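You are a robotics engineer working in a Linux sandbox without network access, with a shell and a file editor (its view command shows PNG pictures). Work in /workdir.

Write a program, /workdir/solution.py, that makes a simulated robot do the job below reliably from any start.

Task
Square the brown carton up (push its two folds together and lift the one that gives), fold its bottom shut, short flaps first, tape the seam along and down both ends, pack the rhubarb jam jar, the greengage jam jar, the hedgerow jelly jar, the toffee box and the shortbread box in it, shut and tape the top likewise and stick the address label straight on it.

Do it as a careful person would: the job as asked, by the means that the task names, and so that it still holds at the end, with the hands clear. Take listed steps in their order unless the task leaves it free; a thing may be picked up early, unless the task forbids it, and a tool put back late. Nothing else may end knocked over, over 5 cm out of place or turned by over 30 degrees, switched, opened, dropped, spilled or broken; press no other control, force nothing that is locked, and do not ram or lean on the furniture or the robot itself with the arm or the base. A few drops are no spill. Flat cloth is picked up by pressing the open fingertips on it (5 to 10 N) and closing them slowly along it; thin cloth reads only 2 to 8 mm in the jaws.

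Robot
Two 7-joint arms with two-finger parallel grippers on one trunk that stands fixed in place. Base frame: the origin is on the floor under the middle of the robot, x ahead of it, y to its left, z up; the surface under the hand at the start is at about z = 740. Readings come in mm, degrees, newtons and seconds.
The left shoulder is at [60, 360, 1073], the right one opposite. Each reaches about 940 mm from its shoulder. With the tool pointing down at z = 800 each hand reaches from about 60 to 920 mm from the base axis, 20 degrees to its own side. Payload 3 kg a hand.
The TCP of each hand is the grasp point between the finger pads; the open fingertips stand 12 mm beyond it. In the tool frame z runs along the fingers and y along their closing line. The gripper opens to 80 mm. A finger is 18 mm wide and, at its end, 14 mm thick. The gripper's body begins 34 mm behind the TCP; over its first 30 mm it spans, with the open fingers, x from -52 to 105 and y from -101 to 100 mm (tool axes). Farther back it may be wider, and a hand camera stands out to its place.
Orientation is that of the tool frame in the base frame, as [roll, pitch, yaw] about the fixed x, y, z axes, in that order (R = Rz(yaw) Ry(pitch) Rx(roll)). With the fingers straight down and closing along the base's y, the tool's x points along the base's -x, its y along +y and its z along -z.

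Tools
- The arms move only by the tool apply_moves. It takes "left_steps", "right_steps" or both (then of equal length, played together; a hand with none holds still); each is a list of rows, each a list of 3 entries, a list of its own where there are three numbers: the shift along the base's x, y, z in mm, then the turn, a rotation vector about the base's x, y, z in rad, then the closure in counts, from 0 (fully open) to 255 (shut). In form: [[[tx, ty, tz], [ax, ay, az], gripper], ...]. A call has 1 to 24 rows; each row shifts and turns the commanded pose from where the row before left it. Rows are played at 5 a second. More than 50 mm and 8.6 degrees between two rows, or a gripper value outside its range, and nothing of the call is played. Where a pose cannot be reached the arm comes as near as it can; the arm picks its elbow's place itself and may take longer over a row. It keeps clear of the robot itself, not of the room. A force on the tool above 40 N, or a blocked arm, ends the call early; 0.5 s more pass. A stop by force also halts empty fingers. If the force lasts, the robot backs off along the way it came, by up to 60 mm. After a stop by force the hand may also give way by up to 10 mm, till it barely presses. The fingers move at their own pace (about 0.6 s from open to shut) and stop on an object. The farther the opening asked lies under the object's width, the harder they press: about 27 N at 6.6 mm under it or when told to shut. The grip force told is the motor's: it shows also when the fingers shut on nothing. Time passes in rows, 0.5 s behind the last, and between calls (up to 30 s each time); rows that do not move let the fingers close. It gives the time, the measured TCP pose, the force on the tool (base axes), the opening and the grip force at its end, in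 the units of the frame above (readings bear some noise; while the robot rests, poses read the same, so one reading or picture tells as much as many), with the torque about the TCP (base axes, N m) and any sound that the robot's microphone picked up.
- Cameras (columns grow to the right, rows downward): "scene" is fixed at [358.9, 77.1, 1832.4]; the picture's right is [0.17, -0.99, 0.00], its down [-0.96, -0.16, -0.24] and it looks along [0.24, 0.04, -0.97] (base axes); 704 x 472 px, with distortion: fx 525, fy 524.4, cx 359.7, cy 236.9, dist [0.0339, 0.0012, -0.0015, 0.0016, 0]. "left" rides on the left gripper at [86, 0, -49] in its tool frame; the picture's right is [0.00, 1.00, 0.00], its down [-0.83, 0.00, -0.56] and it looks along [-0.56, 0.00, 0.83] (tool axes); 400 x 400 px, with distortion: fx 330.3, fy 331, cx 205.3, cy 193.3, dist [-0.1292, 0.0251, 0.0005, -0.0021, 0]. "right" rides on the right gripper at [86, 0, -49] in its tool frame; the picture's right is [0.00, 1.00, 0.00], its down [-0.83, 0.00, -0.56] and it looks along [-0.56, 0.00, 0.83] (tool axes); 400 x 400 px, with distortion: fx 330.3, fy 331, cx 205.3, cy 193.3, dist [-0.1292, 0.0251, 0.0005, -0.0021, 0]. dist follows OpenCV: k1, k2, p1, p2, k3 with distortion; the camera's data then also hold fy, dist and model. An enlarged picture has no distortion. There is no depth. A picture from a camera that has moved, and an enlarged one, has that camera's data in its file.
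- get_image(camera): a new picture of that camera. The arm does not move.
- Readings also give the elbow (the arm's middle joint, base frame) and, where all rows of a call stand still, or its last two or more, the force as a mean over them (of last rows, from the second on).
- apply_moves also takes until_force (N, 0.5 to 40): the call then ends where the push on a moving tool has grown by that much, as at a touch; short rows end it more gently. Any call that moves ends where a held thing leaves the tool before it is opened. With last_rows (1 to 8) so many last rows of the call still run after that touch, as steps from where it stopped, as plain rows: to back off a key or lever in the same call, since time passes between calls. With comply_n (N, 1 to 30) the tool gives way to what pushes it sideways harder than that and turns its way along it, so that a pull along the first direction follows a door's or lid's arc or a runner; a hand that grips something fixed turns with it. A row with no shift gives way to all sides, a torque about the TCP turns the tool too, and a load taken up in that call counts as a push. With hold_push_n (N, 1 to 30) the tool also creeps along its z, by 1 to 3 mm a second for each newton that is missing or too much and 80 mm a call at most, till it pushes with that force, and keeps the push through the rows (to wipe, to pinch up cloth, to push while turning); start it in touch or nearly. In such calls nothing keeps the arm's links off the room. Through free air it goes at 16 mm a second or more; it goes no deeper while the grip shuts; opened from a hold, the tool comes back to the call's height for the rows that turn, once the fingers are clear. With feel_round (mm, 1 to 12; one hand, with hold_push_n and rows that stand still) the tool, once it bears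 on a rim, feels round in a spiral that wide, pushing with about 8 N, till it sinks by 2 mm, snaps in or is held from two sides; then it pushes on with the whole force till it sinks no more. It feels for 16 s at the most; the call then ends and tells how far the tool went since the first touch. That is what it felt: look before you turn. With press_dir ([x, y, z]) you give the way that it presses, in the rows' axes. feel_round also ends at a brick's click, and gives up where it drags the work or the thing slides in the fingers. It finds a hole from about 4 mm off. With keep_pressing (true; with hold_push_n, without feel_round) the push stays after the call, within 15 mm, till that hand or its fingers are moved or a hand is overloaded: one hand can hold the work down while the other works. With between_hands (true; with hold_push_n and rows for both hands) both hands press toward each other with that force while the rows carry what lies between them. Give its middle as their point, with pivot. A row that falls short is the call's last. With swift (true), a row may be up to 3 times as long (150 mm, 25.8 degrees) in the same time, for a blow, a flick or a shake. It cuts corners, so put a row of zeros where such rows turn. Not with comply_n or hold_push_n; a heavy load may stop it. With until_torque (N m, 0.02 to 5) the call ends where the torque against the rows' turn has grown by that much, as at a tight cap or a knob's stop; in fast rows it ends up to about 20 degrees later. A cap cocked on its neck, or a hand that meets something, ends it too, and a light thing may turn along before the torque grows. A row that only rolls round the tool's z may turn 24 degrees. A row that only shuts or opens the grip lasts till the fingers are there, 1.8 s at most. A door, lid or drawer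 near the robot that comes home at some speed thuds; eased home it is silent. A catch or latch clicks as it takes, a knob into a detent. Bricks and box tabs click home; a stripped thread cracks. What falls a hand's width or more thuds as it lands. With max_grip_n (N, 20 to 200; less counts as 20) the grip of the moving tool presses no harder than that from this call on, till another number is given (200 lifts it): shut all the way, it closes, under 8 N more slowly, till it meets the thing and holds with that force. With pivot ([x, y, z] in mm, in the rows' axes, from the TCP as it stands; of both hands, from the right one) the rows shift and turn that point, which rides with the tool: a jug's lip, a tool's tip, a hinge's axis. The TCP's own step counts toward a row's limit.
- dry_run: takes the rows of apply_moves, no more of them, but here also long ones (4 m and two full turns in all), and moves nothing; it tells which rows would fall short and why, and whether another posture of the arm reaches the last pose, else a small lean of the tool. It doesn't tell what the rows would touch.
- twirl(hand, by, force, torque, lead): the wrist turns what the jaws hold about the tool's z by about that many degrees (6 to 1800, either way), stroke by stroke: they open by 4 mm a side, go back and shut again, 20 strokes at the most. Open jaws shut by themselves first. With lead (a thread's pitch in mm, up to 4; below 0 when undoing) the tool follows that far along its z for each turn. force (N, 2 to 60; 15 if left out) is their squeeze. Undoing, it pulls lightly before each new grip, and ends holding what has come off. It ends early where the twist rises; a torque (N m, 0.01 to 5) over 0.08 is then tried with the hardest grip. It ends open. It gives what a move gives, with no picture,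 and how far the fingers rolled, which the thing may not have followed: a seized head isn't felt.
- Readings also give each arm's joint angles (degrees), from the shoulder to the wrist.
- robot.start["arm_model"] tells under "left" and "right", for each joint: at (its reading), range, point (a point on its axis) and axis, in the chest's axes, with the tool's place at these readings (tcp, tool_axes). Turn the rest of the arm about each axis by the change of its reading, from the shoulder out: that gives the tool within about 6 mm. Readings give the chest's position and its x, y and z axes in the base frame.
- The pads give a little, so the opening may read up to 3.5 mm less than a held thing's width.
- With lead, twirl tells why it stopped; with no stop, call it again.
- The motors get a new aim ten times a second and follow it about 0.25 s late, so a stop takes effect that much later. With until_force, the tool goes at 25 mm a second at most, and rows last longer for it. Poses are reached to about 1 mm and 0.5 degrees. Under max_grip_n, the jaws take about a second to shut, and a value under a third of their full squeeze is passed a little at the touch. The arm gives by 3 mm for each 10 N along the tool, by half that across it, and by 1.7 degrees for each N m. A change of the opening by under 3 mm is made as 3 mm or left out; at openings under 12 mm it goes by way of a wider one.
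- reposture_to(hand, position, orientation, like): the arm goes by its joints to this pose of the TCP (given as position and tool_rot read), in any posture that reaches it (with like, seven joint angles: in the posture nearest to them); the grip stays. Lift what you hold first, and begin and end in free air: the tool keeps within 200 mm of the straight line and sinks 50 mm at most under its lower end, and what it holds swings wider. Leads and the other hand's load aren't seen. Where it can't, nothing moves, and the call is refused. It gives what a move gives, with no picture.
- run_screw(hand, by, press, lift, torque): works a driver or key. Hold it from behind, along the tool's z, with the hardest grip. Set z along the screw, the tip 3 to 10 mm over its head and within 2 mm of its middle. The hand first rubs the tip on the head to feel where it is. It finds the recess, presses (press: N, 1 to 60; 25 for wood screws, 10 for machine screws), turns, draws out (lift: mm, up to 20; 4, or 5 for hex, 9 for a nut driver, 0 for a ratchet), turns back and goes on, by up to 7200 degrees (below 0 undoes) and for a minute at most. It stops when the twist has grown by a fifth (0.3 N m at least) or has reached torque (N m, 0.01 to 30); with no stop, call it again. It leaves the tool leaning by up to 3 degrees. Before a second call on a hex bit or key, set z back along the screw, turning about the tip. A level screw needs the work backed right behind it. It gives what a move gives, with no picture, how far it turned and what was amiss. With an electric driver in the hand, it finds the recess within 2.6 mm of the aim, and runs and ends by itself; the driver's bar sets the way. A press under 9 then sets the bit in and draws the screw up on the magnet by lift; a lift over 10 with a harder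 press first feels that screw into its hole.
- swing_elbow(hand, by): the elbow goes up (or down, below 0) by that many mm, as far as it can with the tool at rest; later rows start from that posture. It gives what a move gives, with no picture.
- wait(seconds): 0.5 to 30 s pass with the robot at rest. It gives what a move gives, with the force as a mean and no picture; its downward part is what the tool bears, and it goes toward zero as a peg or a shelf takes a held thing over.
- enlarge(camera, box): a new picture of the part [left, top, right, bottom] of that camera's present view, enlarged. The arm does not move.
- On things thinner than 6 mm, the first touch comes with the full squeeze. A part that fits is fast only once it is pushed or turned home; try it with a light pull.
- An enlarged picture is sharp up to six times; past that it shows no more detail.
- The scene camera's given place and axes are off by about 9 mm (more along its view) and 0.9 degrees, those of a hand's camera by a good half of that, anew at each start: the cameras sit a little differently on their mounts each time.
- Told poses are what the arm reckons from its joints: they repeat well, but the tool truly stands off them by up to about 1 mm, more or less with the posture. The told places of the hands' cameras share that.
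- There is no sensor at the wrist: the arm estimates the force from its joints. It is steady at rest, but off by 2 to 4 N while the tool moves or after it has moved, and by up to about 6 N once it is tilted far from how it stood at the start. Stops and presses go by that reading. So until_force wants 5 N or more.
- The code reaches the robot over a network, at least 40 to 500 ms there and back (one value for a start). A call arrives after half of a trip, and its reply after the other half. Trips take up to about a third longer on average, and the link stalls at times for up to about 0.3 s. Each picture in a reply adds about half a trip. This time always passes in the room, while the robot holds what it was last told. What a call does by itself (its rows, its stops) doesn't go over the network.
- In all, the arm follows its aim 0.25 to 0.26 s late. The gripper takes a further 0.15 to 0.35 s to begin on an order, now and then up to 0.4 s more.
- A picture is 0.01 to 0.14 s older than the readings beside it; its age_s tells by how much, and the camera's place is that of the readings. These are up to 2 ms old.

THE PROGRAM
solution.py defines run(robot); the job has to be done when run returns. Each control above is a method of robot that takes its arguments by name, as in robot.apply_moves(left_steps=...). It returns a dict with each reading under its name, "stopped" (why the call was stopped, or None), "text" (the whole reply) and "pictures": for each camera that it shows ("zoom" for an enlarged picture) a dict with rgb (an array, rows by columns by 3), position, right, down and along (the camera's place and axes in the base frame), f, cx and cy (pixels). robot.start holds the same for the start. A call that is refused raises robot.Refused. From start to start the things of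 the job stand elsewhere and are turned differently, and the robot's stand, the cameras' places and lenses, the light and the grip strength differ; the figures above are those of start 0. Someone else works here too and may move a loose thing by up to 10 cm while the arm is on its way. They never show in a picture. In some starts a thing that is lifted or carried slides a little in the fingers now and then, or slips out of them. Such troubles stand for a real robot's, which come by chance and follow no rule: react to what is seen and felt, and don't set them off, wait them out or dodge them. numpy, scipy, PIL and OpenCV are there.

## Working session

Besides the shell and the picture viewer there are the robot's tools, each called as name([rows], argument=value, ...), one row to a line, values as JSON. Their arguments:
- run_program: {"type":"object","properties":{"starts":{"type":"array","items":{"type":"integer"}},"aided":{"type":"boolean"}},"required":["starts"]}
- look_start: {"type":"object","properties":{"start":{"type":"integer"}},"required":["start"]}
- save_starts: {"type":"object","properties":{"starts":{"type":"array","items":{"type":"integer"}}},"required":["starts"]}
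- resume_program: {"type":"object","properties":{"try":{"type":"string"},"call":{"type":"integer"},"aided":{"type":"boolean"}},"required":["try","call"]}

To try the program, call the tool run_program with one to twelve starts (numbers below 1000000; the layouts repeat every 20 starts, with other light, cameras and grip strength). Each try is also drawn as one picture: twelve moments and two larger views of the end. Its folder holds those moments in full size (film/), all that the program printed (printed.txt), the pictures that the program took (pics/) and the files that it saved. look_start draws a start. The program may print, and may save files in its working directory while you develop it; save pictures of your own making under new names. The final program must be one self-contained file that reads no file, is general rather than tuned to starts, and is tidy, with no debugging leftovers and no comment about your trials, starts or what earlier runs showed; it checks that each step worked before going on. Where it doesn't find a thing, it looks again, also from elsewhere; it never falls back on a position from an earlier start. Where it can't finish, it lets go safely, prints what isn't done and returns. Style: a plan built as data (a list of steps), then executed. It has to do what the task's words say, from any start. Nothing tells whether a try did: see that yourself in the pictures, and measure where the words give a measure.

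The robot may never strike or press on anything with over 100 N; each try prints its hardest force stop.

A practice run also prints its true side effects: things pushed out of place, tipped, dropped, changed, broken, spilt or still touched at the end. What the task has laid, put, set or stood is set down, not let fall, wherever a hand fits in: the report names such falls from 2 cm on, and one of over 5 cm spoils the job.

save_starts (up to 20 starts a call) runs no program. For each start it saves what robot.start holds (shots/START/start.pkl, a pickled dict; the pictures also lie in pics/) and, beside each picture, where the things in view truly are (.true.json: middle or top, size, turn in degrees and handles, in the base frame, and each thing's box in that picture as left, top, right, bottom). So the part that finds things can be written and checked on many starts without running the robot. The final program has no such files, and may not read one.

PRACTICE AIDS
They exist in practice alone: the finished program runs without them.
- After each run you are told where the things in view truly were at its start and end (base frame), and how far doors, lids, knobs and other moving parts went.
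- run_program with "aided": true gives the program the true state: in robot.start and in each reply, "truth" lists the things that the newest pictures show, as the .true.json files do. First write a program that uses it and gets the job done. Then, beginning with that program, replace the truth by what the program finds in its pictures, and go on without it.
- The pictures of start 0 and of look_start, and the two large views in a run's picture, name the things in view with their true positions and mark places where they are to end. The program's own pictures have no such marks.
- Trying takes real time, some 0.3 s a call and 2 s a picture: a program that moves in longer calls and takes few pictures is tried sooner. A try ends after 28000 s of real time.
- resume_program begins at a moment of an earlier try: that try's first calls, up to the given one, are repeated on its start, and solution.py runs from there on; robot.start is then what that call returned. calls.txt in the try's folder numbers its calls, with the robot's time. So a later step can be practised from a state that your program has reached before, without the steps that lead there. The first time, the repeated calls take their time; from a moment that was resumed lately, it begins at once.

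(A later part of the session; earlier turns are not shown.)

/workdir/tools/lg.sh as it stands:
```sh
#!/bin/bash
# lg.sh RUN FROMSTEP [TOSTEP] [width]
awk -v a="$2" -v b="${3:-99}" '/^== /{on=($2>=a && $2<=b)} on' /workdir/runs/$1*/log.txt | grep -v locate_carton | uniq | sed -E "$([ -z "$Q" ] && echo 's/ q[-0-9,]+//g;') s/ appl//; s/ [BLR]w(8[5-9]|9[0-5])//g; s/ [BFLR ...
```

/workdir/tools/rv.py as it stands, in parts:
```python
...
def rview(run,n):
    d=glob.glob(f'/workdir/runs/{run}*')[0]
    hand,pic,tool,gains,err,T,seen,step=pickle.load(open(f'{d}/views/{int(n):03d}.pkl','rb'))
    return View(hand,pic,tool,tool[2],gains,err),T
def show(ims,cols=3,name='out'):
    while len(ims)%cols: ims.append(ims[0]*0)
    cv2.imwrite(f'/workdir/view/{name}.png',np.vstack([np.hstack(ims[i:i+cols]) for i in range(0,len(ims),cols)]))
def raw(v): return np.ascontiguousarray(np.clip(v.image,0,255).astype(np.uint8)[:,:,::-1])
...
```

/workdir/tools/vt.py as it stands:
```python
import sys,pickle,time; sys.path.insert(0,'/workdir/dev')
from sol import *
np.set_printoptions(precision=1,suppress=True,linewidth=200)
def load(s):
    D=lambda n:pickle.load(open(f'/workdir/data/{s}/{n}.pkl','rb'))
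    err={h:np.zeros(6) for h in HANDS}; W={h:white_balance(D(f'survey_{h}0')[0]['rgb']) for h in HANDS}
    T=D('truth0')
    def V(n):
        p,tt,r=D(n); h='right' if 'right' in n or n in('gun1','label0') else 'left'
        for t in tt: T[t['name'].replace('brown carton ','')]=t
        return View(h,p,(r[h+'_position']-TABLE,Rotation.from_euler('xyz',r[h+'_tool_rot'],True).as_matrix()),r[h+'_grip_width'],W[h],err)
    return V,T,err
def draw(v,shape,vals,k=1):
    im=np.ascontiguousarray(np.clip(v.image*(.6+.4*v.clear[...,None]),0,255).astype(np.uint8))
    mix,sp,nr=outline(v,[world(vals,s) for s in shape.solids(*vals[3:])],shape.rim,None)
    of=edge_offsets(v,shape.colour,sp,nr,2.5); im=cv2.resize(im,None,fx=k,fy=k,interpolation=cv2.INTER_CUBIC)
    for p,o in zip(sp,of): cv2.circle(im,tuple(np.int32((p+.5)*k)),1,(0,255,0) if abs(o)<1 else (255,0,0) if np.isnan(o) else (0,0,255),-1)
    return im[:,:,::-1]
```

```bash
cd /workdir && cat tools/rv.py; ls -la --time-style=full-iso runs/061_start*/log.txt runs/061_start*/state0.pkl | awk '{print $7,$9}'; tools/lg.sh 061_start0 11 13 200; tools/lg.sh 061_start0 23 25 200
```

```text
import sys,glob; sys.path.insert(0,'/workdir/tools')
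from vt import *
def rview(run,n):
    d=glob.glob(f'/workdir/runs/{run}*')[0]
    hand,pic,tool,gains,err,T,seen,step=pickle.load(open(f'{d}/views/{int(n):03d}.pkl','rb'))
    return View(hand,pic,tool,tool[2],gains,err),T
def show(ims,cols=3,name='out'):
    while len(ims)%cols: ims.append(ims[0]*0)
    cv2.imwrite(f'/workdir/view/{name}.png',np.vstack([np.hstack(ims[i:i+cols]) for i in range(0,len(ims),cols)]))
def raw(v): return np.ascontiguousarray(np.clip(v.image,0,255).astype(np.uint8)[:,:,::-1])
if __name__=='__main__': show([raw(rview(sys.argv[1],n)[0]) for n in sys.argv[2:]],min(3,len(sys.argv)-2))
17:07:26.578057599 runs/061_start0/log.txt
16:40:56.837717999 runs/061_start0/state0.pkl
16:55:42.642859610 runs/061_start1/log.txt
16:40:56.719255073 runs/061_start1/state0.pkl
17:19:52.274093248 runs/061_start4/log.txt
16:40:58.216489294 runs/061_start4/state0.pkl
16:48:45.608413221 runs/061_start5/log.txt
16:40:56.906938772 runs/061_start5/state0.pkl
== 11 tape the bottom @163 t=390 
164 hold_shut:1144 |l 484,113,196 F-1,-0,15 w49 (570,194,871 y179.0 t90) 
 fit card [567.5 112.8 -1.1 90. 90. 90. 90. ] -> [565.3 115.9 -2. 84.1 102.7 88.2 88.6] [57 65]
 fit card [567.5 120.8 -1.1 90. 90. 90. 90. ] -> [565.3 116.2 -2. 81.9 99.5 126. 88.7] [59 68]
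 flaps (90, 90, 90, 90) [0. 0. 0. 0.]
172 take_gun:1258 |r 649,-215,179 F-1,-0,0 w80 (570,194,871 y179.0 t90) 
 fit red [ 677. -201. -6.] -> [ 684.9 -203.4 -2.4] [64]
174 take_gun:1264 |r 649,-217,74 F-1,-0,0 w80 (570,194,871 y179.0 t90) 
175 take_gun:1265 |r 649,-217,29 F-0,0,-0 w80 (570,194,871 y179.0 t90) 
176 take_gun:1266 |r 648,-217,29 F0,-0,0 w22 <red -39,17,-0 t0> (570,194,871 y179.0 t90) 
177 carry_gun:1278 |r 672,-163,314 F4,-2,-4 w22 <red -39,17,-0 t91> (570,194,871 y179.0 t90) 
178 carry_gun:1278 |r 759,110,297 F4,-2,-4 w22 <red -40,18,-0 t90> (570,194,871 y179.0 t90) 
179 bear_on:1309 |r 751,110,297 F4,-1,-4 w22 <red -39,17,0 t90> (570,194,871 y179.0 t90) 
180 bear_on:1309 |r 747,111,298 F4,-2,-4 w22 <red -39,17,-1 t90> (570,194,871 y179.0 t90) 
181 bear_on:1309 |r 744,110,297 F6,-2,-4 w22 <red -39,17,1 t90> (570,194,871 y179.0 t90) 
182 bear_on:1309 |r 740,110,297 F8,-2,-3 w22 <red -39,17,0 t90> (570,194,871 y179.0 t90) 
183 bear_on:1314 |r 740,110,298 F8,-2,-4 w22 <red -39,18,1 t90> (570,194,871 y179.0 t90) 
184 tape_seam:1324 |r 740,111,349 F7,-1,-6 w22 <red -39,18,-0 t90> (570,194,871 y179.0 t90) ['heard: rip'] 
185 tape_seam:1325 |r 711,112,376 F4,-0,3 w22 <red -39,18,-0 t90> (570,194,871 y179.0 t90) ['heard: rip'] 
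186 bear_on:1309 |r 710,112,376 F4,-1,-0 w22 <red -39,18,-0 t90> (570,194,871 y179.0 t90) 
187 bear_on:1309 |r 710,112,376 F4,-1,7 w22 <red -40,18,-0 t90> (570,194,871 y179.0 t90) 
188 bear_on:1314 |r 711,112,376 F4,-1,8 w22 <red -40,18,-0 t90> (570,194,871 y179.0 t90) 
189 tape_seam:1327 |r 643,114,376 F5,-1,7 w22 <red -40,17,0 t90> (570,194,871 y179.0 t90) ['heard: rip, rip'] 
190 tape_seam:1331 |l 555,213,238 F-2,1,1 w80 (570,194,871 y179.0 t90) 
191 tape_seam:1331 |l 569,188,202 F-1,-0,1 w80 (570,194,871 y179.0 t90) 
192 tape_seam:1334 |l 570,188,198 F-2,-1,17 w80 (570,194,871 y179.0 t90) 
193 tape_seam:1336 |r 462,122,363 F4,-0,12 w23 <red -38,20,-1 t90> (570,195,871 y179.0 t90) ['heard: rip, rip, rip'] 
194 tape_seam:1336 |r 316,127,307 F3,-1,-1 w22 <red -39,18,-0 t90> (570,195,871 y179.0 t90) ['heard: rip, rip, rip, rip'] 
195 tape_seam:1337 |r 267,129,253 F4,-1,-4 w22 <red -39,17,-0 t90> (570,195,871 y179.0 t90) 
196 bear_on:1309 |r 267,129,253 F4,-1,-4 w22 <red -39,17,-0 t90> (570,195,871 y179.0 t90) 
197 bear_on:1309 |r 271,128,254 F3,-1,-5 w22 <red -39,17,-0 t90> (570,195,871 y179.0 t90) 
198 bear_on:1309 |r 273,129,253 F-2,-1,-4 w22 <red -39,17,-1 t90> (570,195,871 y179.0 t90) ['heard: rip'] 
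199 bear_on:1314 |r 275,129,255 F-3,-2,-4 w22 <red -40,17,-1 t90> (571,195,871 y179.0 t90) 
200 tape_seam:1340 |r 281,128,219 F-1,-2,-4 w22 <red -39,16,-0 t90> (571,195,871 y180.0 t90) ['heard: rip'] 
201 tape_seam:1343 |r 350,127,287 F1,-1,-4 w23 <red -40,15,-1 t90> (572,195,871 y180.0 t90) ['heard: snap'] 
202 tape_seam:1348 |r 308,128,285 F3,-1,-4 w23 <red -40,15,-0 t90> (572,195,871 y180.0 t90) 
203 tape_seam:1349 |r 290,129,427 F2,-0,-5 w23 <red -40,15,-1 t90> (572,195,871 y180.0 t90) 
204 tape_seam:1350 |l 575,376,344 F-2,0,-1 w80 (572,195,871 y180.0 t90) 
 est [565.3 116.2 -2. ]
== 12 put the tape gun back @204 t=488 
205 carry_gun:1278 |r 623,-195,243 F-0,0,-3 w22 <red -39,17,2 t17> (572,195,871 y180.0 t90) 
206 carry_gun:1278 |r 651,-214,66 F-1,-0,-2 w22 <red -39,17,2 t3> (572,195,871 y180.0 t90) 
207 put_gun_back:1363 |r 651,-214,33 F-2,-0,0 w22 <red -38,17,2 t1> (572,195,871 y180.0 t90) 
208 put_gun_back:1364 |r 651,-214,32 F-1,-0,0 w79 (572,195,871 y180.0 t90) 
209 put_gun_back:1366 |r 651,-214,181 F-1,-1,-0 w79 (572,195,871 y180.0 t90) 
 fit red [ 687.9 -203.4 -8.4] -> [ 685.7 -199.6 -2.3] [73]
 est [565.3 116.2 -2. ]
== 13 check the bottom tape @210 t=500 
 fit card [565.3 116.2 -2. 90. 90. 90. 90. ] -> [567.9 114.5 -0.7 64.3 89.1 83.9 89. ] [68 58]
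 flaps (90, 90, 90, 90) [0. 0. 0. 0.]
218 check_tape:1376 repo |r 450,-400,380 F-2,-0,0 w79 (572,195,871 y180.0 t90) 
219 check_tape:1378 |l 360,117,336 F-2,2,1 w80 (572,195,871 y180.0 t90) 
 tape [57 57 55 56 58 56 58 57 58 59 57 49]
 tape [94 95 93 93 91 90 90 90]
221 check_tape:1378 |l 728,112,336 F-2,1,0 w80 (572,195,871 y180.0 t90) 
222 check_tape:1378 |l 755,113,336 F-1,1,0 w80 (572,195,871 y180.0 t90) 
 tape [87 79 69 59 50 39 30 19 14 14 18 26]
 tape [37 37 37 34 35 37 34 37]
 est [567.9 114.5 -0.7]
== 23 tape the top @364 t=905 
365 hold_shut:1144 |l 463,102,117 F-4,4,12 w50 (531,190,792 y10.0 t90) Bt90 Ft90 Lt90 
 fit card [545.4 113.4 8. 90. 90. 90. 90. ] -> [545.9 112.8 10. 82.9 96.3 90.3 88.4] [78 66]
 fit card [545.4 105.4 8. 90. 90. 90. 90. ] -> [545.9 112.8 10. 84.4 96.1 90.4 88.4] [79 69]
 flaps (90, 90, 90, 90) [0. 0. 0. 0.]
373 take_gun:1258 |r 648,-214,180 F-2,0,2 w79 (531,190,792 y10.0 t90) Bt90 Ft90 Lt90 
 fit red [ 682.7 -202.6 -8.3] -> [ 685.5 -200. -2.5] [74]
375 take_gun:1264 |r 648,-214,75 F-2,-1,2 w79 (531,190,792 y10.0 t90) Bt90 Ft90 Lt90 
376 take_gun:1265 |r 647,-213,30 F-1,-0,2 w79 (531,190,792 y10.0 t90) Bt90 Ft90 Lt90 
377 take_gun:1266 |r 647,-214,29 F-1,-1,1 w22 <red -43,17,0 t0> (531,190,792 y10.0 t90) Bt90 Ft90 Lt90 
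378 carry_gun:1278 |r 679,-148,289 F2,-1,-4 w22 <red -43,17,1 t89> (531,190,792 y10.0 t90) Bt90 Ft90 Lt90 
379 carry_gun:1278 |r 735,147,220 F2,-0,-4 w22 <red -43,17,1 t90> (531,190,792 y10.0 t90) Bt90 Ft90 Lt90 
380 bear_on:1309 |r 726,145,220 F2,-1,-5 w22 <red -43,17,0 t90> (531,190,792 y10.0 t90) Bt90 Ft90 Lt90 
381 bear_on:1309 |r 723,145,220 F4,-0,-5 w22 <red -43,18,1 t90> (531,190,792 y10.0 t90) Bt90 Ft90 Lt90 
382 bear_on:1309 |r 720,144,220 F6,-1,-4 w22 <red -43,17,0 t90> (531,190,792 y10.0 t90) Bt90 Ft90 Lt90 ['heard: rip'] 
383 bear_on:1314 |r 717,143,222 F6,-1,-4 w22 <red -42,19,0 t90> (531,190,792 y10.0 t90) Bt90 Ft90 Lt90 
384 tape_seam:1324 |r 716,143,272 F7,0,-4 w22 <red -42,19,1 t90> (531,190,792 y10.0 t90) Bt90 Ft90 Lt90 ['heard: rip, snap, rip, rip'] 
385 tape_seam:1325 |r 687,139,301 F3,-1,4 w22 <red -44,17,0 t90> (531,190,792 y10.0 t90) Bt90 Ft90 Lt90 ['heard: rip'] 
386 bear_on:1309 |r 685,139,301 F4,-0,3 w22 <red -44,17,0 t90> (531,190,792 y10.0 t90) Bt90 Ft90 Lt90 
387 bear_on:1309 |r 686,139,301 F4,-1,10 w22 <red -44,18,-0 t90> (531,190,792 y10.0 t90) Bt90 Ft90 Lt90 
388 bear_on:1314 |r 686,139,300 F2,-1,3 w22 <red -43,17,-0 t90> (531,190,792 y10.0 t90) Bt90 Ft90 Lt90 
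389 tape_seam:1327 |r 620,127,301 F4,-1,5 w22 <red -44,18,0 t90> (531,190,792 y10.0 t90) Bt90 Ft90 Lt90 ['heard: rip, rip'] 
390 tape_seam:1331 |l 515,207,161 F-2,-0,-0 w80 (531,190,792 y10.0 t90) Bt90 Ft90 Lt90 Rt90 
391 tape_seam:1331 |l 534,185,124 F-2,-1,2 w80 (531,190,792 y10.0 t90) Bt90 Ft90 Lt90 Rt90 
392 tape_seam:1334 |l 535,186,119 F-2,-1,16 w80 (531,190,792 y10.0 t90) Bt90 Ft90 Lt90 Rt90 
393 tape_seam:1336 |r 438,97,287 F0,-1,12 w23 <red -42,20,-0 t90> (531,190,792 y10.0 t90) Bt90 Ft90 Lt90 Rt90 ['heard: rip, rip, rip'] 
394 tape_seam:1336 |r 293,69,228 F2,-1,1 w22 <red -42,19,0 t90> (531,190,792 y10.0 t90) Bt90 Ft90 Lt90 Rt90 ['heard: rip, rip, rip'] 
395 tape_seam:1337 |r 245,61,174 F2,-2,-4 w22 <red -42,17,-0 t90> (531,190,792 y10.0 t90) Bt90 Ft90 Lt90 Rt90 
396 bear_on:1309 |r 245,61,174 F2,-2,-4 w22 <red -42,17,-0 t90> (531,190,792 y10.0 t90) Bt90 Ft90 Lt90 Rt90 
397 bear_on:1309 |r 249,61,174 F2,-1,-4 w22 <red -43,17,0 t90> (531,190,792 y10.0 t90) Bt90 Ft90 Lt90 Rt90 
398 bear_on:1309 |r 252,62,174 F-0,-1,-3 w22 <red -42,17,1 t90> (531,190,792 y10.0 t90) Bt90 Ft90 Lt90 Rt90 
399 bear_on:1309 |r 254,62,174 F-5,-3,-2 w22 <red -43,16,-0 t90> (531,190,792 y10.0 t90) Bt90 Ft90 Lt90 Rt90 ['heard: rip'] 
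400 bear_on:1314 |r 254,62,177 F-2,-2,-3 w22 <red -43,17,-0 t90> (531,190,792 y10.0 t90) Bt90 Ft90 Lt90 Rt90 
401 tape_seam:1340 |r 258,63,140 F-2,-2,-4 w22 <red -43,16,0 t90> (531,190,792 y10.0 t90) Bt90 Ft90 Lt90 Rt90 ['heard: rip, snap, rip'] 
402 tape_seam:1343 |r 327,75,209 F0,-3,-4 w23 <red -43,16,0 t90> (531,190,792 y10.0 t90) Bt90 Ft90 Lt90 Rt90 ['heard: rip, snap'] 
403 tape_seam:1348 |r 287,68,207 F2,-2,-5 w23 <red -44,15,0 t90> (531,190,792 y10.0 t90) Bt90 Ft90 Lt90 Rt90 
404 tape_seam:1349 |r 268,65,350 F3,-0,-5 w23 <red -44,16,0 t90> (531,190,792 y10.0 t90) Bt90 Ft90 Lt90 Rt90 
405 tape_seam:1350 |l 501,371,266 F-2,-0,-0 w80 (531,190,792 y10.0 t90) Bt90 Ft90 Lt90 Rt90 
 est [545.9 112.8 10. ]
== 24 put the tape gun back @405 t=1002 
406 carry_gun:1278 |r 624,-196,226 F-0,-2,-4 w22 <red -43,17,2 t17> (531,190,792 y10.0 t90) Bt90 Ft90 Lt90 Rt90 
407 carry_gun:1278 |r 648,-213,64 F-2,-0,-4 w22 <red -43,17,2 t2> (531,190,792 y10.0 t90) Bt90 Ft90 Lt90 Rt90 
408 put_gun_back:1363 |r 648,-213,31 F-1,1,-2 w22 <red -42,17,2 t1> (531,190,792 y10.0 t90) Bt90 Ft90 Lt90 Rt90 
409 put_gun_back:1364 |r 647,-213,30 F-1,0,-1 w80 (531,190,792 y10.0 t90) Bt90 Ft90 Lt90 Rt90 
410 put_gun_back:1366 |r 647,-213,180 F-2,-1,-0 w80 (531,190,792 y10.0 t90) Bt90 Ft90 Lt90 Rt90 
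 fit red [ 688.5 -200. -8.5] -> [ 687.6 -198.4 -2.8] [62]
 est [545.9 112.8 10. ]
== 25 check the top tape @411 t=1015 
 fit card [545.9 112.8 10. 90. 90. 90. 90. ] -> [546.2 112. 10. 84.1 84.2 90.5 81.9] [78 88]
 flaps (90, 90, 90, 90) [0. 0. 5. 0.]
419 check_tape:1376 repo |r 450,-400,380 F-1,-1,2 w80 (531,190,792 y10.0 t90) Bt90 Ft90 Lt90 Rt90 
420 check_tape:1378 |l 341,76,257 F-1,-0,0 w80 (531,190,792 y10.0 t90) Bt90 Ft90 Lt90 Rt90 
 tape [65 66 70 67 69 67 69 66 67 67 65 61]
 tape [93 95 94 92 91 89 93 93]
422 check_tape:1378 |l 705,141,257 F-3,-0,-0 w80 (531,190,792 y10.0 t90) Bt90 Ft90 Lt90 
423 check_tape:1378 |l 752,149,257 F-1,1,1 w80 (531,190,792 y10.0 t90) Bt90 Ft90 Lt90 
 tape [108 104 94 87 76 62 53 41 29 20 15 14]
 tape [43 45 43 42 42 41 42 41]
 est [546.2 112. 10. ]
```

```bash
cd /workdir && ls runs/061_start0/views | tr '\n' ' '; rm -f view/out.png; python3 tools/rv.py 061_start0 220 223 421 424 2>&1 | tail -1; python3 - <<'E'
import sys; sys.path.insert(0,'/workdir/tools')
from rv import *
show([raw(rview('061_start0',n)[0]) for n in (220,223,421,424)],2)
E
grep -E "tape \[" runs/061_start4/log.txt
```

```text
002.pkl 003.pkl 005.pkl 006.pkl 010.pkl 012.pkl 015.pkl 018.pkl 020.pkl 023.pkl 027.pkl 029.pkl 031.pkl 033.pkl 035.pkl 037.pkl 046.pkl 048.pkl 057.pkl 059.pkl 068.pkl 070.pkl 079.pkl 083.pkl 086.pkl 093.pkl 096.pkl 112.pkl 115.pkl 128.pkl 131.pkl 140.pkl 143.pkl 153.pkl 156.pkl 168.pkl 171.pkl 173.pkl 210.pkl 214.pkl 217.pkl 220.pkl 223.pkl 238.pkl 241.pkl 254.pkl 257.pkl 260.pkl 270.pkl 273.pkl 283.pkl 285.pkl 295.pkl 297.pkl 303.pkl 305.pkl 316.pkl 318.pkl 328.pkl 332.pkl 335.pkl 349.pkl 352.pkl 369.pkl 372.pkl 374.pkl 411.pkl 415.pkl 418.pkl 421.pkl 424.pkl 426.pkl 449.pkl    tape [47 48 49 54 51 57 52 50 54 53 54 45]
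   tape [88 93 22  2  1  4  2  1]
   tape [58 65 64 62 60 64 64 62 64 62 62 66]
   tape [83 80 76 76 74 72 73 68]
   tape [22 17 16 16 20 27 33 39 44 48 53 60]
   tape [46 45 43 42 41 38 41 36]
   tape [74 72 70 70 72 71 73 67 69 71 66 65]
   tape [57 54 53 51 46 46 46 44]
   tape [45 36 30 23 16 14 16 20 27 33 39 49]
   tape [32 34 30 28 26 26 24 23]
```

View /workdir/view/out.png

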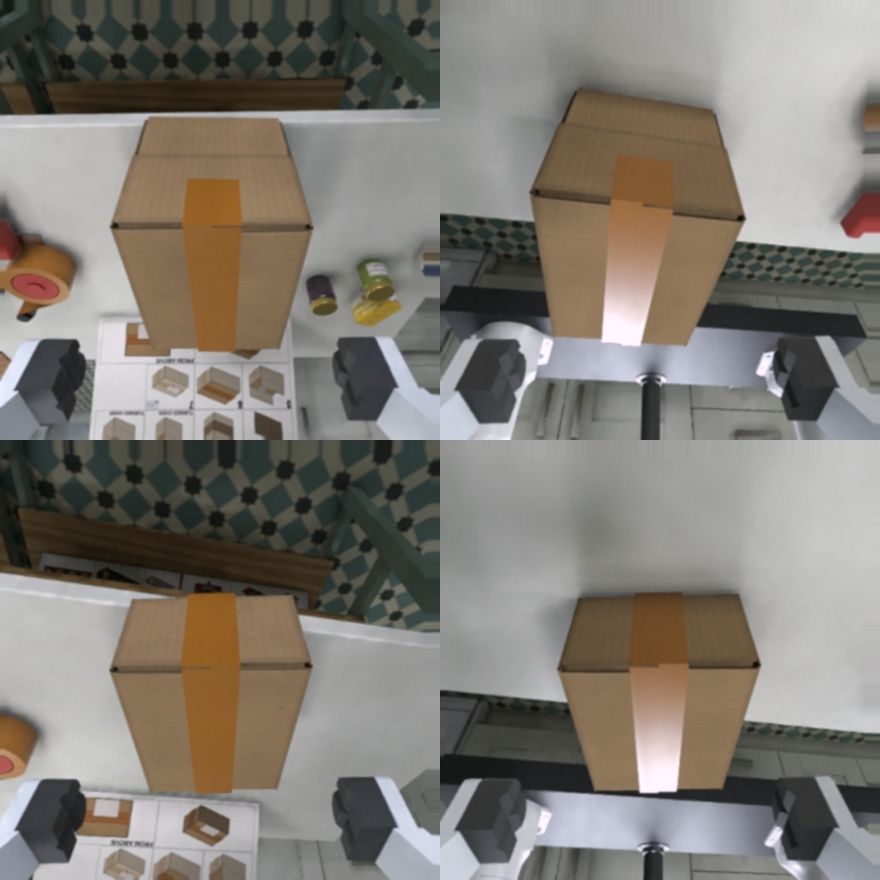

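```bash
cd /workdir && tools/lg.sh 061_start4 11 13 170 | grep -v "fit card" | sed -n '1,125p' | grep -v -E "take_gun|put_gun|\|l " | cut -c1-150
```

```text
== 11 tape the bottom @176 t=441 
 flaps (90, 90, 90, 90) [0. 0. 0. 0.]
 fit red [ 567. -280. 0.] -> [ 571.6 -280.6 1.7] [69]
190 carry_gun:1278 |r 588,-219,314 F0,0,-5 w22 <red -39,16,0 t90> (546,191,871 y179.0 t90) 
191 carry_gun:1278 |r 734,103,297 F1,0,-4 w22 <red -40,17,0 t90> (546,191,871 y179.0 t90) 
192 bear_on:1309 |r 727,104,297 F3,1,-4 w22 <red -41,16,0 t90> (546,191,871 y179.0 t90) 
193 bear_on:1309 |r 723,104,297 F4,-0,-4 w22 <red -40,16,0 t90> (546,191,871 y179.0 t90) 
194 bear_on:1309 |r 720,104,298 F6,1,-7 w22 <red -40,17,1 t90> (546,191,871 y179.0 t90) 
195 bear_on:1314 |r 717,103,300 F7,2,-5 w22 <red -41,17,1 t90> (546,191,872 y179.0 t90) 
196 tape_seam:1324 |r 717,103,349 F6,0,-6 w22 <red -40,17,0 t90> (546,191,872 y179.0 t90) ['heard: rip, rip'] 
197 tape_seam:1325 |r 688,105,377 F2,1,3 w22 <red -40,17,1 t90> (546,191,871 y179.0 t90) ['heard: rip'] 
198 bear_on:1309 |r 686,106,377 F3,1,2 w22 <red -40,17,0 t90> (546,191,871 y179.0 t90) 
199 bear_on:1309 |r 686,105,377 F4,1,7 w22 <red -41,17,0 t90> (546,191,871 y179.0 t90) 
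200 bear_on:1314 |r 688,105,377 F2,-1,6 w22 <red -41,17,0 t90> (546,191,871 y179.0 t90) 
201 tape_seam:1327 |r 620,108,377 F2,-0,9 w22 <red -41,17,0 t90> (546,191,871 y179.0 t90) ['heard: rip, rip'] 
205 tape_seam:1336 |r 437,115,365 F1,-0,13 w23 <red -39,18,0 t90> (546,192,871 y179.0 t90) ['heard: rip, rip, rip'] 
206 tape_seam:1336 |r 288,120,308 F-0,0,0 w22 <red -39,17,-0 t90> (546,192,871 y179.0 t90) ['heard: rip, rip, rip'] 
207 tape_seam:1337 |r 239,122,254 F2,-1,-4 w22 <red -39,16,0 t90> (546,192,871 y179.0 t90) 
208 bear_on:1309 |r 239,122,254 F2,-1,-4 w22 <red -39,16,0 t90> (546,192,871 y179.0 t90) 
209 bear_on:1309 |r 243,122,254 F-1,1,-5 w22 <red -39,16,-0 t90> (546,192,871 y179.0 t90) 
210 bear_on:1309 |r 247,122,254 F1,1,-5 w22 <red -39,16,-1 t90> (546,192,871 y179.0 t90) 
211 bear_on:1309 |r 249,122,253 F-3,2,-5 w22 <red -39,16,-0 t90> (546,192,871 y179.0 t90) ['heard: rip'] 
212 bear_on:1314 |r 249,122,256 F1,0,-4 w22 <red -38,16,-0 t90> (546,192,871 y179.0 t90) 
213 tape_seam:1340 |r 254,122,219 F-0,1,-5 w22 <red -39,16,-0 t89> (546,192,871 y179.0 t90) 
214 tape_seam:1343 |r 322,118,288 F-2,0,-6 w22 <red -40,15,-1 t90> (547,192,871 y180.0 t90) ['heard: snap'] 
215 tape_seam:1348 |r 280,120,286 F1,0,-6 w22 <red -40,16,-0 t90> (547,192,871 y180.0 t90) 
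216 tape_seam:1349 |r 262,120,428 F0,1,-6 w22 <red -40,16,0 t90> (547,192,871 y180.0 t90) 
 est [542.9 111.4 -2.3]
== 12 put the tape gun back @217 t=546 
218 carry_gun:1278 |r 521,-266,243 F0,2,-2 w22 <red -39,17,1 t17> (547,192,871 y180.0 t90) 
219 carry_gun:1278 |r 532,-300,67 F-2,0,-6 w22 <red -38,18,0 t0> (547,192,871 y180.0 t90) 
 fit red [ 562.6 -286.6 -4.3] -> [ 569.1 -284.4 1.6] [70]
 est [542.9 111.4 -2.3]
== 13 check the bottom tape @223 t=560 
 flaps (90, 90, 90, 90) [0. 0. 0. 0.]
231 check_tape:1376 repo |r 450,-401,380 F0,1,-1 w80 (547,192,871 y180.0 t90) 
 tape [47 48 49 54 51 57 52 50 54 53 54 45]
 tape [88 93 22 2 1 4 2 1]
!! check the bottom tape: the tape does not run the whole way
 est [544.1 109. -0.9]
== 11 tape the bottom @233 t=573 
 flaps (90, 90, 90, 90) [0. 0. 0. 0.]
 fit red [ 566.1 -287.4 -4.4] -> [ 569.1 -284.8 1.4] [70]
256 carry_gun:1278 |r 587,-220,314 F1,0,-4 w22 <red -38,16,-0 t90> (548,191,871 y180.0 t90) 
257 carry_gun:1278 |r 736,104,297 F2,0,-4 w22 <red -39,17,-0 t90> (548,191,871 y180.0 t90) 
258 bear_on:1309 |r 728,105,298 F1,0,-4 w22 <red -39,17,-0 t90> (548,191,871 y180.0 t90) 
259 bear_on:1309 |r 724,104,297 F3,-0,-4 w22 <red -39,17,-0 t90> (548,191,871 y180.0 t90) 
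260 bear_on:1309 |r 722,104,297 F4,0,-4 w22 <red -39,17,-0 t90> (548,191,871 y180.0 t90) 
261 bear_on:1314 |r 719,104,299 F6,1,-6 w22 <red -39,17,-0 t90> (548,191,871 y180.0 t90) 
262 tape_seam:1324 |r 719,103,349 F7,-1,-4 w22 <red -39,17,-0 t90> (548,191,871 y180.0 t90) ['heard: rip, rip'] 
263 tape_seam:1325 |r 690,105,376 F3,1,1 w22 <red -39,17,0 t90> (548,191,871 y180.0 t90) ['heard: rip'] 
264 bear_on:1309 |r 688,106,376 F1,0,0 w22 <red -39,17,0 t90> (548,191,871 y180.0 t90) 
265 bear_on:1309 |r 687,106,376 F1,0,5 w22 <red -39,17,0 t90> (548,191,871 y180.0 t90) 
266 bear_on:1314 |r 689,106,376 F-0,-0,6 w22 <red -39,17,-0 t90> (548,191,871 y180.0 t90) 
267 tape_seam:1327 |r 622,108,376 F3,-0,7 w22 <red -39,16,0 t90> (548,191,871 y180.0 t90) ['heard: rip, rip'] 
271 tape_seam:1336 |r 441,115,364 F2,0,10 w22 <red -38,18,-0 t90> (548,192,871 y180.0 t90) ['heard: rip, rip, rip'] 
272 tape_seam:1336 |r 295,121,306 F2,-0,-1 w22 <red -38,17,-0 t90> (548,192,871 y180.0 t90) ['heard: rip, rip, rip'] 
273 tape_seam:1337 |r 245,122,252 F3,1,-2 w22 <red -38,16,-1 t90> (548,192,871 y180.0 t90) 
274 bear_on:1309 |r 245,122,253 F3,1,-2 w22 <red -38,16,-1 t90> (548,192,871 y180.0 t90) 
275 bear_on:1309 |r 249,122,252 F1,0,-4 w22 <red -37,16,-1 t90> (548,192,871 y180.0 t90) 
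276 bear_on:1309 |r 252,122,252 F-2,0,-4 w22 <red -37,16,-1 t89> (548,192,871 y180.0 t90) 
277 bear_on:1309 |r 255,122,252 F-5,-0,-4 w22 <red -37,15,-1 t89> (549,192,871 y180.0 t90) ['heard: rip'] 
278 bear_on:1309 |r 259,122,252 F-4,2,-3 w22 <red -37,15,-1 t89> (552,192,871 y-179.0 t90) 
279 bear_on:1309 |r 263,122,253 F-5,1,-5 w22 <red -37,16,-1 t89> (556,191,871 y-179.0 t90) 
280 bear_on:1309 |r 267,122,253 F-4,0,-5 w22 <red -37,16,-1 t89> (558,191,871 y-178.0 t90) 
!! tape the bottom: the roller does not meet the carton where it should
281 free_hand:1480 |r 268,122,330 F1,0,-4 w22 <red -38,16,-1 t89> (558,191,871 y-178.0 t90) 
282 free_hand:1481 repo |r 532,-302,300 F0,2,-4 w22 <red -37,18,1 t1> (558,191,871 y-178.0 t90) ['heard: snap'] 
283 free_hand:1483 |r 532,-302,69 F-3,3,-4 w22 <red -38,18,1 t2> (558,191,871 y-178.0 t90) 
284 free_hand:1484 |r 533,-302,31 F-2,-0,-2 w22 <red -38,18,1 t1> (558,191,871 y-178.0 t90) 
285 free_hand:1485 |r 532,-302,30 F-3,2,-1 w80 (558,191,871 y-178.0 t90) 
286 free_hand:1486 |r 532,-302,200 F-2,1,-2 w80 (558,191,871 y-178.0 t90) 
 est [544.4 110.5 -2.1]
== 11 tape the bottom @286 t=696 AGAIN
 flaps (90, 90, 90, 90) [0. 0. 0. 0.]
 fit red [ 560.1 -287.8 -4.6] -> [ 568.6 -285.3 1.3] [71]
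309 carry_gun:1278 |r 596,-218,314 F0,0,-4 w22 <red -39,16,0 t90> (558,190,871 y-178.0 t90) 
310 carry_gun:1278 |r 751,115,298 F0,1,-5 w22 <red -39,17,0 t90> (559,190,871 y-178.0 t90) 
311 bear_on:1309 |r 742,114,297 F1,0,-6 w22 <red -39,17,1 t90> (559,190,871 y-178.0 t90) 
312 bear_on:1309 |r 739,114,297 F1,1,-5 w22 <red -39,17,1 t90> (559,190,871 y-178.0 t90) 
313 bear_on:1309 |r 736,114,297 F5,-1,-5 w22 <red -39,17,0 t90> (559,190,871 y-178.0 t90) 
314 bear_on:1314 |r 734,113,299 F5,-1,-4 w22 <red -39,18,1 t90> (559,190,871 y-178.0 t90) 
315 tape_seam:1324 |r 734,113,349 F5,-0,-6 w22 <red -39,18,-0 t90> (558,190,871 y-178.0 t90) ['heard: rip, rip'] 
316 tape_seam:1325 |r 704,113,376 F1,1,2 w22 <red -40,17,0 t90> (559,190,871 y-178.0 t90) ['heard: rip'] 
317 bear_on:1309 |r 703,113,376 F0,-0,-1 w22 <red -40,16,0 t90> (559,190,871 y-178.0 t90) 
318 bear_on:1309 |r 702,113,376 F1,0,6 w22 <red -40,17,0 t90> (559,190,871 y-178.0 t90) 
319 bear_on:1314 |r 704,113,376 F-1,0,5 w22 <red -40,17,0 t90> (559,190,871 y-178.0 t90) 
320 tape_seam:1327 |r 636,112,376 F4,1,8 w22 <red -39,17,-0 t90> (559,190,871 y-178.0 t90) ['heard: rip, rip'] 
324 tape_seam:1336 |r 456,107,364 F2,1,12 w22 <red -38,18,0 t90> (558,191,871 y-178.0 t90) ['heard: rip, rip, rip'] 
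325 tape_seam:1336 |r 310,102,306 F4,-0,2 w22 <red -38,17,-0 t90> (558,191,871 y-178.0 t90) ['heard: rip, rip, rip'] 
326 tape_seam:1337 |r 260,101,252 F-1,-1,-2 w22 <red -37,16,0 t90> (558,191,871 y-178.0 t90) 
327 bear_on:1309 |r 260,101,252 F-1,-1,-2 w22 <red -37,16,-1 t90> (558,191,871 y-178.0 t90) 
```

```bash
cd /workdir && Q=1 tools/lg.sh 061_start1 10 11 210 | head -24; echo; tools/lg.sh 061_start1 4 6 170 | head -90 | grep -v "carry:" | cut -c1-170
```

```text
== 10 fold the long bottom flaps @188 t=427 
189 long_bottom:1155 |l 546,232,314 F2,-3,-1 w80 q13,-7,-6,132,32,57,-102 |r 540,-2,314 F-2,2,2 w80 q19,4,13,122,32,44,-78 (546,198,871 y180.0 t90) Lb87 Rb86 
190 long_bottom:1156 |l 545,145,204 F1,4,5 w80 q19,6,0,134,42,40,-105 |r 543,85,204 F0,-3,7 w80 q25,22,16,115,30,29,-75 (548,197,871 y179.0 t90) Bb84 Fb84 
191 long_bottom:1157 wait (548,197,871 y179.0 t90) Bb85 Fb85 
192 long_bottom:1158 |l 545,179,246 F2,-5,-2 w80 q16,-0,-2,134,38,46,-103 |r 542,52,246 F-0,3,2 w80 q22,14,16,119,32,34,-76 (547,197,871 y179.0 t90) Bb50 Fb50 Lb88 Rb88 
193 long_bottom:1159 |l 545,209,317 F2,-3,-2 w80 q14,-7,-4,131,32,56,-100 |r 540,-8,316 F-1,2,1 w80 q18,3,14,122,32,44,-79 (547,197,871 y179.0 t90) Bb50 Fb50 Lb88 Rb88 
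194 long_bottom:1160 |l 458,116,260 F1,-2,-2 w50 q6,-9,26,139,6,49,26 |r 537,-184,331 F-3,2,1 w80 q11,-7,9,126,2,60,-50 (547,197,871 y179.0 t90) Bb50 Fb50 Lb88 Rb88 
195 hold_shut:1144 |l 459,116,196 F1,0,13 w49 q5,-1,26,143,1,38,30 (547,197,871 y179.0 t90) 
 est [543.2 115.6 -1.1]
== 11 tape the bottom @195 t=477 
196 hold_shut:1144 |l 459,116,196 F1,0,13 w49 q5,-1,26,143,1,38,30 (547,197,871 y179.0 t90) 
 fit card [543.2 115.6 -1.1 90. 90. 90. 90. ] -> [544.1 115.8 -2.6 84.7 126. 89.1 89.4] [66 63]
 fit card [543.2 115.6 -6.1 90. 90. 90. 90. ] -> [544.4 116.3 -2.6 118.6 67.8 126. 89.5] [64 60]
 flaps (90, 90, 90, 90) [0. 0. 0. 0.]
204 take_gun:1258 |r 513,-210,180 F-0,1,0 w80 q10,2,9,141,-1,37,2 (547,197,871 y179.0 t90) 
 fit red [ 535. -199. 12.] -> [ 545.6 -199.5 16.5] [71]
206 take_gun:1264 |r 514,-224,75 F-1,2,0 w80 q9,17,6,142,-6,21,4 (547,197,871 y179.0 t90) 
207 take_gun:1265 |r 514,-225,35 F-2,1,1 w80 q11,24,4,141,-8,16,6 (547,197,871 y179.0 t90) Bb88 Fb88 stopped in row 7 (right hand): the force on the tool passed its limit at 40 N (the readings are from after th
!! tape the bottom: stopped in row 7 (right hand): the force on the tool passed its limit at 40 N (the readings are from after the stop); the commanded pose is now the measured one
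 est [544.1 115.8 -2.6]
== 11 tape the bottom @207 t=495 AGAIN
208 hold_shut:1144 |l 459,116,196 F-0,-1,18 w49 q5,-2,26,143,1,38,30 (547,197,871 y179.0 t90) 
 fit card [544.1 115.8 -2.6 90. 90. 90. 90. ] -> [544.4 116. -2.7 84.9 126. 126. 89.1] [64 62]
 fit card [544.1 115.8 -7.6 90. 90. 90. 90. ] -> [544.7 115.8 -2.6 108.9 54. 89.3 89.3] [65 57]

== 4 clear the work spot @35 t=73 
 fit gold [319.4 459.5 -0. ] -> [316.6 459.3 -0. ] [91]
39 take:835 |l 316,460,56 F1,-1,-2 w68 
40 take:836 |l 317,460,56 F1,-1,-1 w49 <gree -6,-1,24 t0> 
42 set_aside:902 |l 330,469,56 F1,-0,-3 w49 <gree -7,-0,23 t0> 
43 set_aside:904 |l 330,469,56 F0,-1,-1 w68 
44 set_aside:905 |l 341,458,114 F2,-0,-2 w68 
 fit gold [333. 471. -0.] -> [330.3 469.2 -0. ] [100]
 fit gold [598.2 356.9 -0. ] -> [595.4 356.8 -0. ] [100]
50 take:835 |l 595,357,55 F0,0,-1 w68 (640,162,742 y-90.0 t0) Bw178 
51 take:836 |l 595,357,55 F1,0,-2 w50 <rhub 1,0,24 t0> (640,162,742 y-90.0 t0) Bw178 
53 set_aside:902 |l 647,409,56 F1,1,-2 w50 <rhub 0,-0,25 t0> (640,162,742 y-90.0 t0) Bw178 
54 set_aside:904 |l 647,409,56 F1,1,-0 w68 (640,162,742 y-90.0 t0) Bw178 
55 set_aside:905 |l 646,409,115 F1,0,-1 w68 (640,162,742 y-90.0 t0) Bw178 
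 fit gold [649.8 408. -0. ] -> [648.1 409.3 -0. ] [95]
 fit yellow [739.2 351.1 -48.7] -> [736.4 351.1 -48.7] [100]
61 take:835 |l 731,357,48 F-0,-0,-1 w58 (640,162,742 y-90.0 t0) Bw178 
62 take:836 |l 731,357,48 F0,-0,-1 w39 <shor -8,1,22 t0> (640,162,742 y-90.0 t0) Bw178 
64 set_aside:902 |l 738,360,49 F0,-0,-2 w39 <shor -8,0,21 t0> (640,162,742 y-90.0 t0) Bw178 
65 set_aside:904 |l 738,360,49 F0,-1,-1 w58 (640,162,742 y-90.0 t0) Bw178 
66 set_aside:905 |l 738,360,109 F1,-0,-3 w58 (640,162,742 y-90.0 t0) 
 fit yellow [739.5 354. -48.7] -> [744. 354.3 -48.9] [100]
 fit blue [431.1 257.4 -28.1] -> [434. 257.4 -18.1] [98]
72 take:835 |l 428,260,53 F1,-2,1 w58 (640,162,742 y-90.0 t0) Bw178 
73 take:836 |l 428,260,53 F1,-2,0 w40 <toff -6,-0,23 t0> (640,162,742 y-90.0 t0) Bw178 
!! clear the work spot: stopped in row 5 (left hand): the held thing left the tool; the commanded pose is now the measured one
75 free_hand:1480 |l 427,294,330 F1,-2,-2 w0 (640,162,742 y-90.0 t0) 
76 free_hand:1481 repo |l 427,259,300 F1,0,-0 w0 (640,162,742 y-90.0 t0) 
77 free_hand:1485 |l 427,259,300 F1,0,-0 w58 (640,162,742 y-90.0 t0) 
78 free_hand:1486 |l 427,259,300 F1,0,-0 w58 (640,162,742 y-90.0 t0) 
 est [641.9 81.6 0.4]
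== 4 clear the work spot @78 t=147 AGAIN
 fit blue [425.1 267. -18.1] -> [426.3 262.1 -18.2] [100]
 fit blue [426.3 262.1 -28.2] -> [426.6 260.9 -18.4] [92]
84 take:835 |l 420,264,53 F0,-0,-0 w58 (640,162,742 y-90.0 t0) Bw178 
85 take:836 |l 420,264,53 F1,-1,-0 w40 <toff -6,0,23 t0> (640,162,742 y-90.0 t0) Bw178 
87 set_aside:902 |l 418,504,53 F0,-0,-1 w40 <toff -6,-0,22 t0> (640,162,742 y-90.0 t0) 
88 set_aside:904 |l 418,504,53 F0,0,0 w58 (640,162,742 y-90.0 t0) 
89 set_aside:905 |l 418,504,113 F2,0,-3 w58 (640,162,742 y-90.0 t0) 
 fit blue [422.6 504. -10. ] -> [425.4 504.7 -0.2] [96]
 fit gold [418.2 37.4 -0. ] -> [414.9 37.5 -0. ] [100]
95 take:835 |l 415,38,55 F3,-1,-1 w68 (640,162,742 y-90.0 t0) Bw178 
96 take:836 |l 415,38,56 F2,-0,-1 w50 <hedg 0,0,24 t0> (640,162,742 y-90.0 t0) Bw178 
98 set_aside:902 |l 354,408,56 F1,-2,-2 w50 <hedg 1,-0,24 t0> (640,162,742 y-90.0 t0) 
99 set_aside:904 |l 354,408,56 F1,-1,-1 w68 (640,162,742 y-90.0 t0) 
100 set_aside:905 |l 354,409,116 F2,-1,-4 w68 (640,162,742 y-90.0 t0) 
 fit gold [353.9 408. -0. ] -> [354.7 407.9 0. ] [100]
 est [641.9 81.6 0.4]
== 5 slide the carton to the work spot @102 t=188 
 fit card [641.9 81.6 0.4] -> [642.2 82.1 0.4] [93 82]
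110 slide_carton:967 |l 641,207,47 F3,1,-2 w80 |r 644,-41,49 F1,2,-0 w80 (640,162,742 y-90.0 t0) Bw178 
111 slide_carton:968 |l 642,208,22 F-4,1,10 w80 |r 644,-41,25 F-3,-2,11 w80 (640,162,742 y-90.0 t0) Bw178 
112 slide_carton:971 |l 503,285,22 F6,-1,7 w79 |r 503,36,25 F3,-2,11 w80 (502,239,742 y-90.0 t0) Bw178 
 fit card [500. 160. 0.] -> [502.4 159.3 -0.1] [95 95]
 est [502.4 159.3 -0.1]
== 6 square the carton up @119 t=217 
120 square_up:1007 |l 504,375,112 F1,-0,-1 w55 |r 502,-11,118 F-2,2,-0 w80 (501,239,742 y-90.0 t0) Bw178 
121 square_up:1008 |l 503,372,14 F1,-2,-0 w55 |r 502,-7,22 F-1,2,3 w80 (501,239,742 y-90.0 t0) Bw178 stopped in row 11 (right hand): the force on the tool changed by as m
!! square the carton up: stopped in row 11 (right hand): the force on the tool changed by as much as was asked; the commanded pose now lies on the row's line, as far alon
 est [502.4 159.3 -0.1]
== 6 square the carton up @121 t=227 AGAIN
 fit card [502.4 159.3 -0.1] -> [502.5 159.3 -0.1] [95 91]
129 square_up:1007 |l 504,375,114 F1,-1,-0 w55 |r 502,-10,120 F-0,1,1 w80 (501,239,742 y-90.0 t0) Bw178 
130 square_up:1008 |l 504,371,14 F2,-1,-1 w55 |r 502,-8,22 F-1,2,-0 w80 (501,239,742 y-90.0 t0) Bw178 
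131 square_up:1009 |l 504,362,15 F-2,38,1 w55 |r 504,2,21 F-2,-34,5 w80 (502,238,742 y-90.0 t0) Bw178 
132 square_up:1019 |l 504,368,16 F2,1,-3 w55 |r 502,94,162 F1,1,1 w80 (502,239,746 y-90.0 t2) Bw112 Lw68 Rw68 
```

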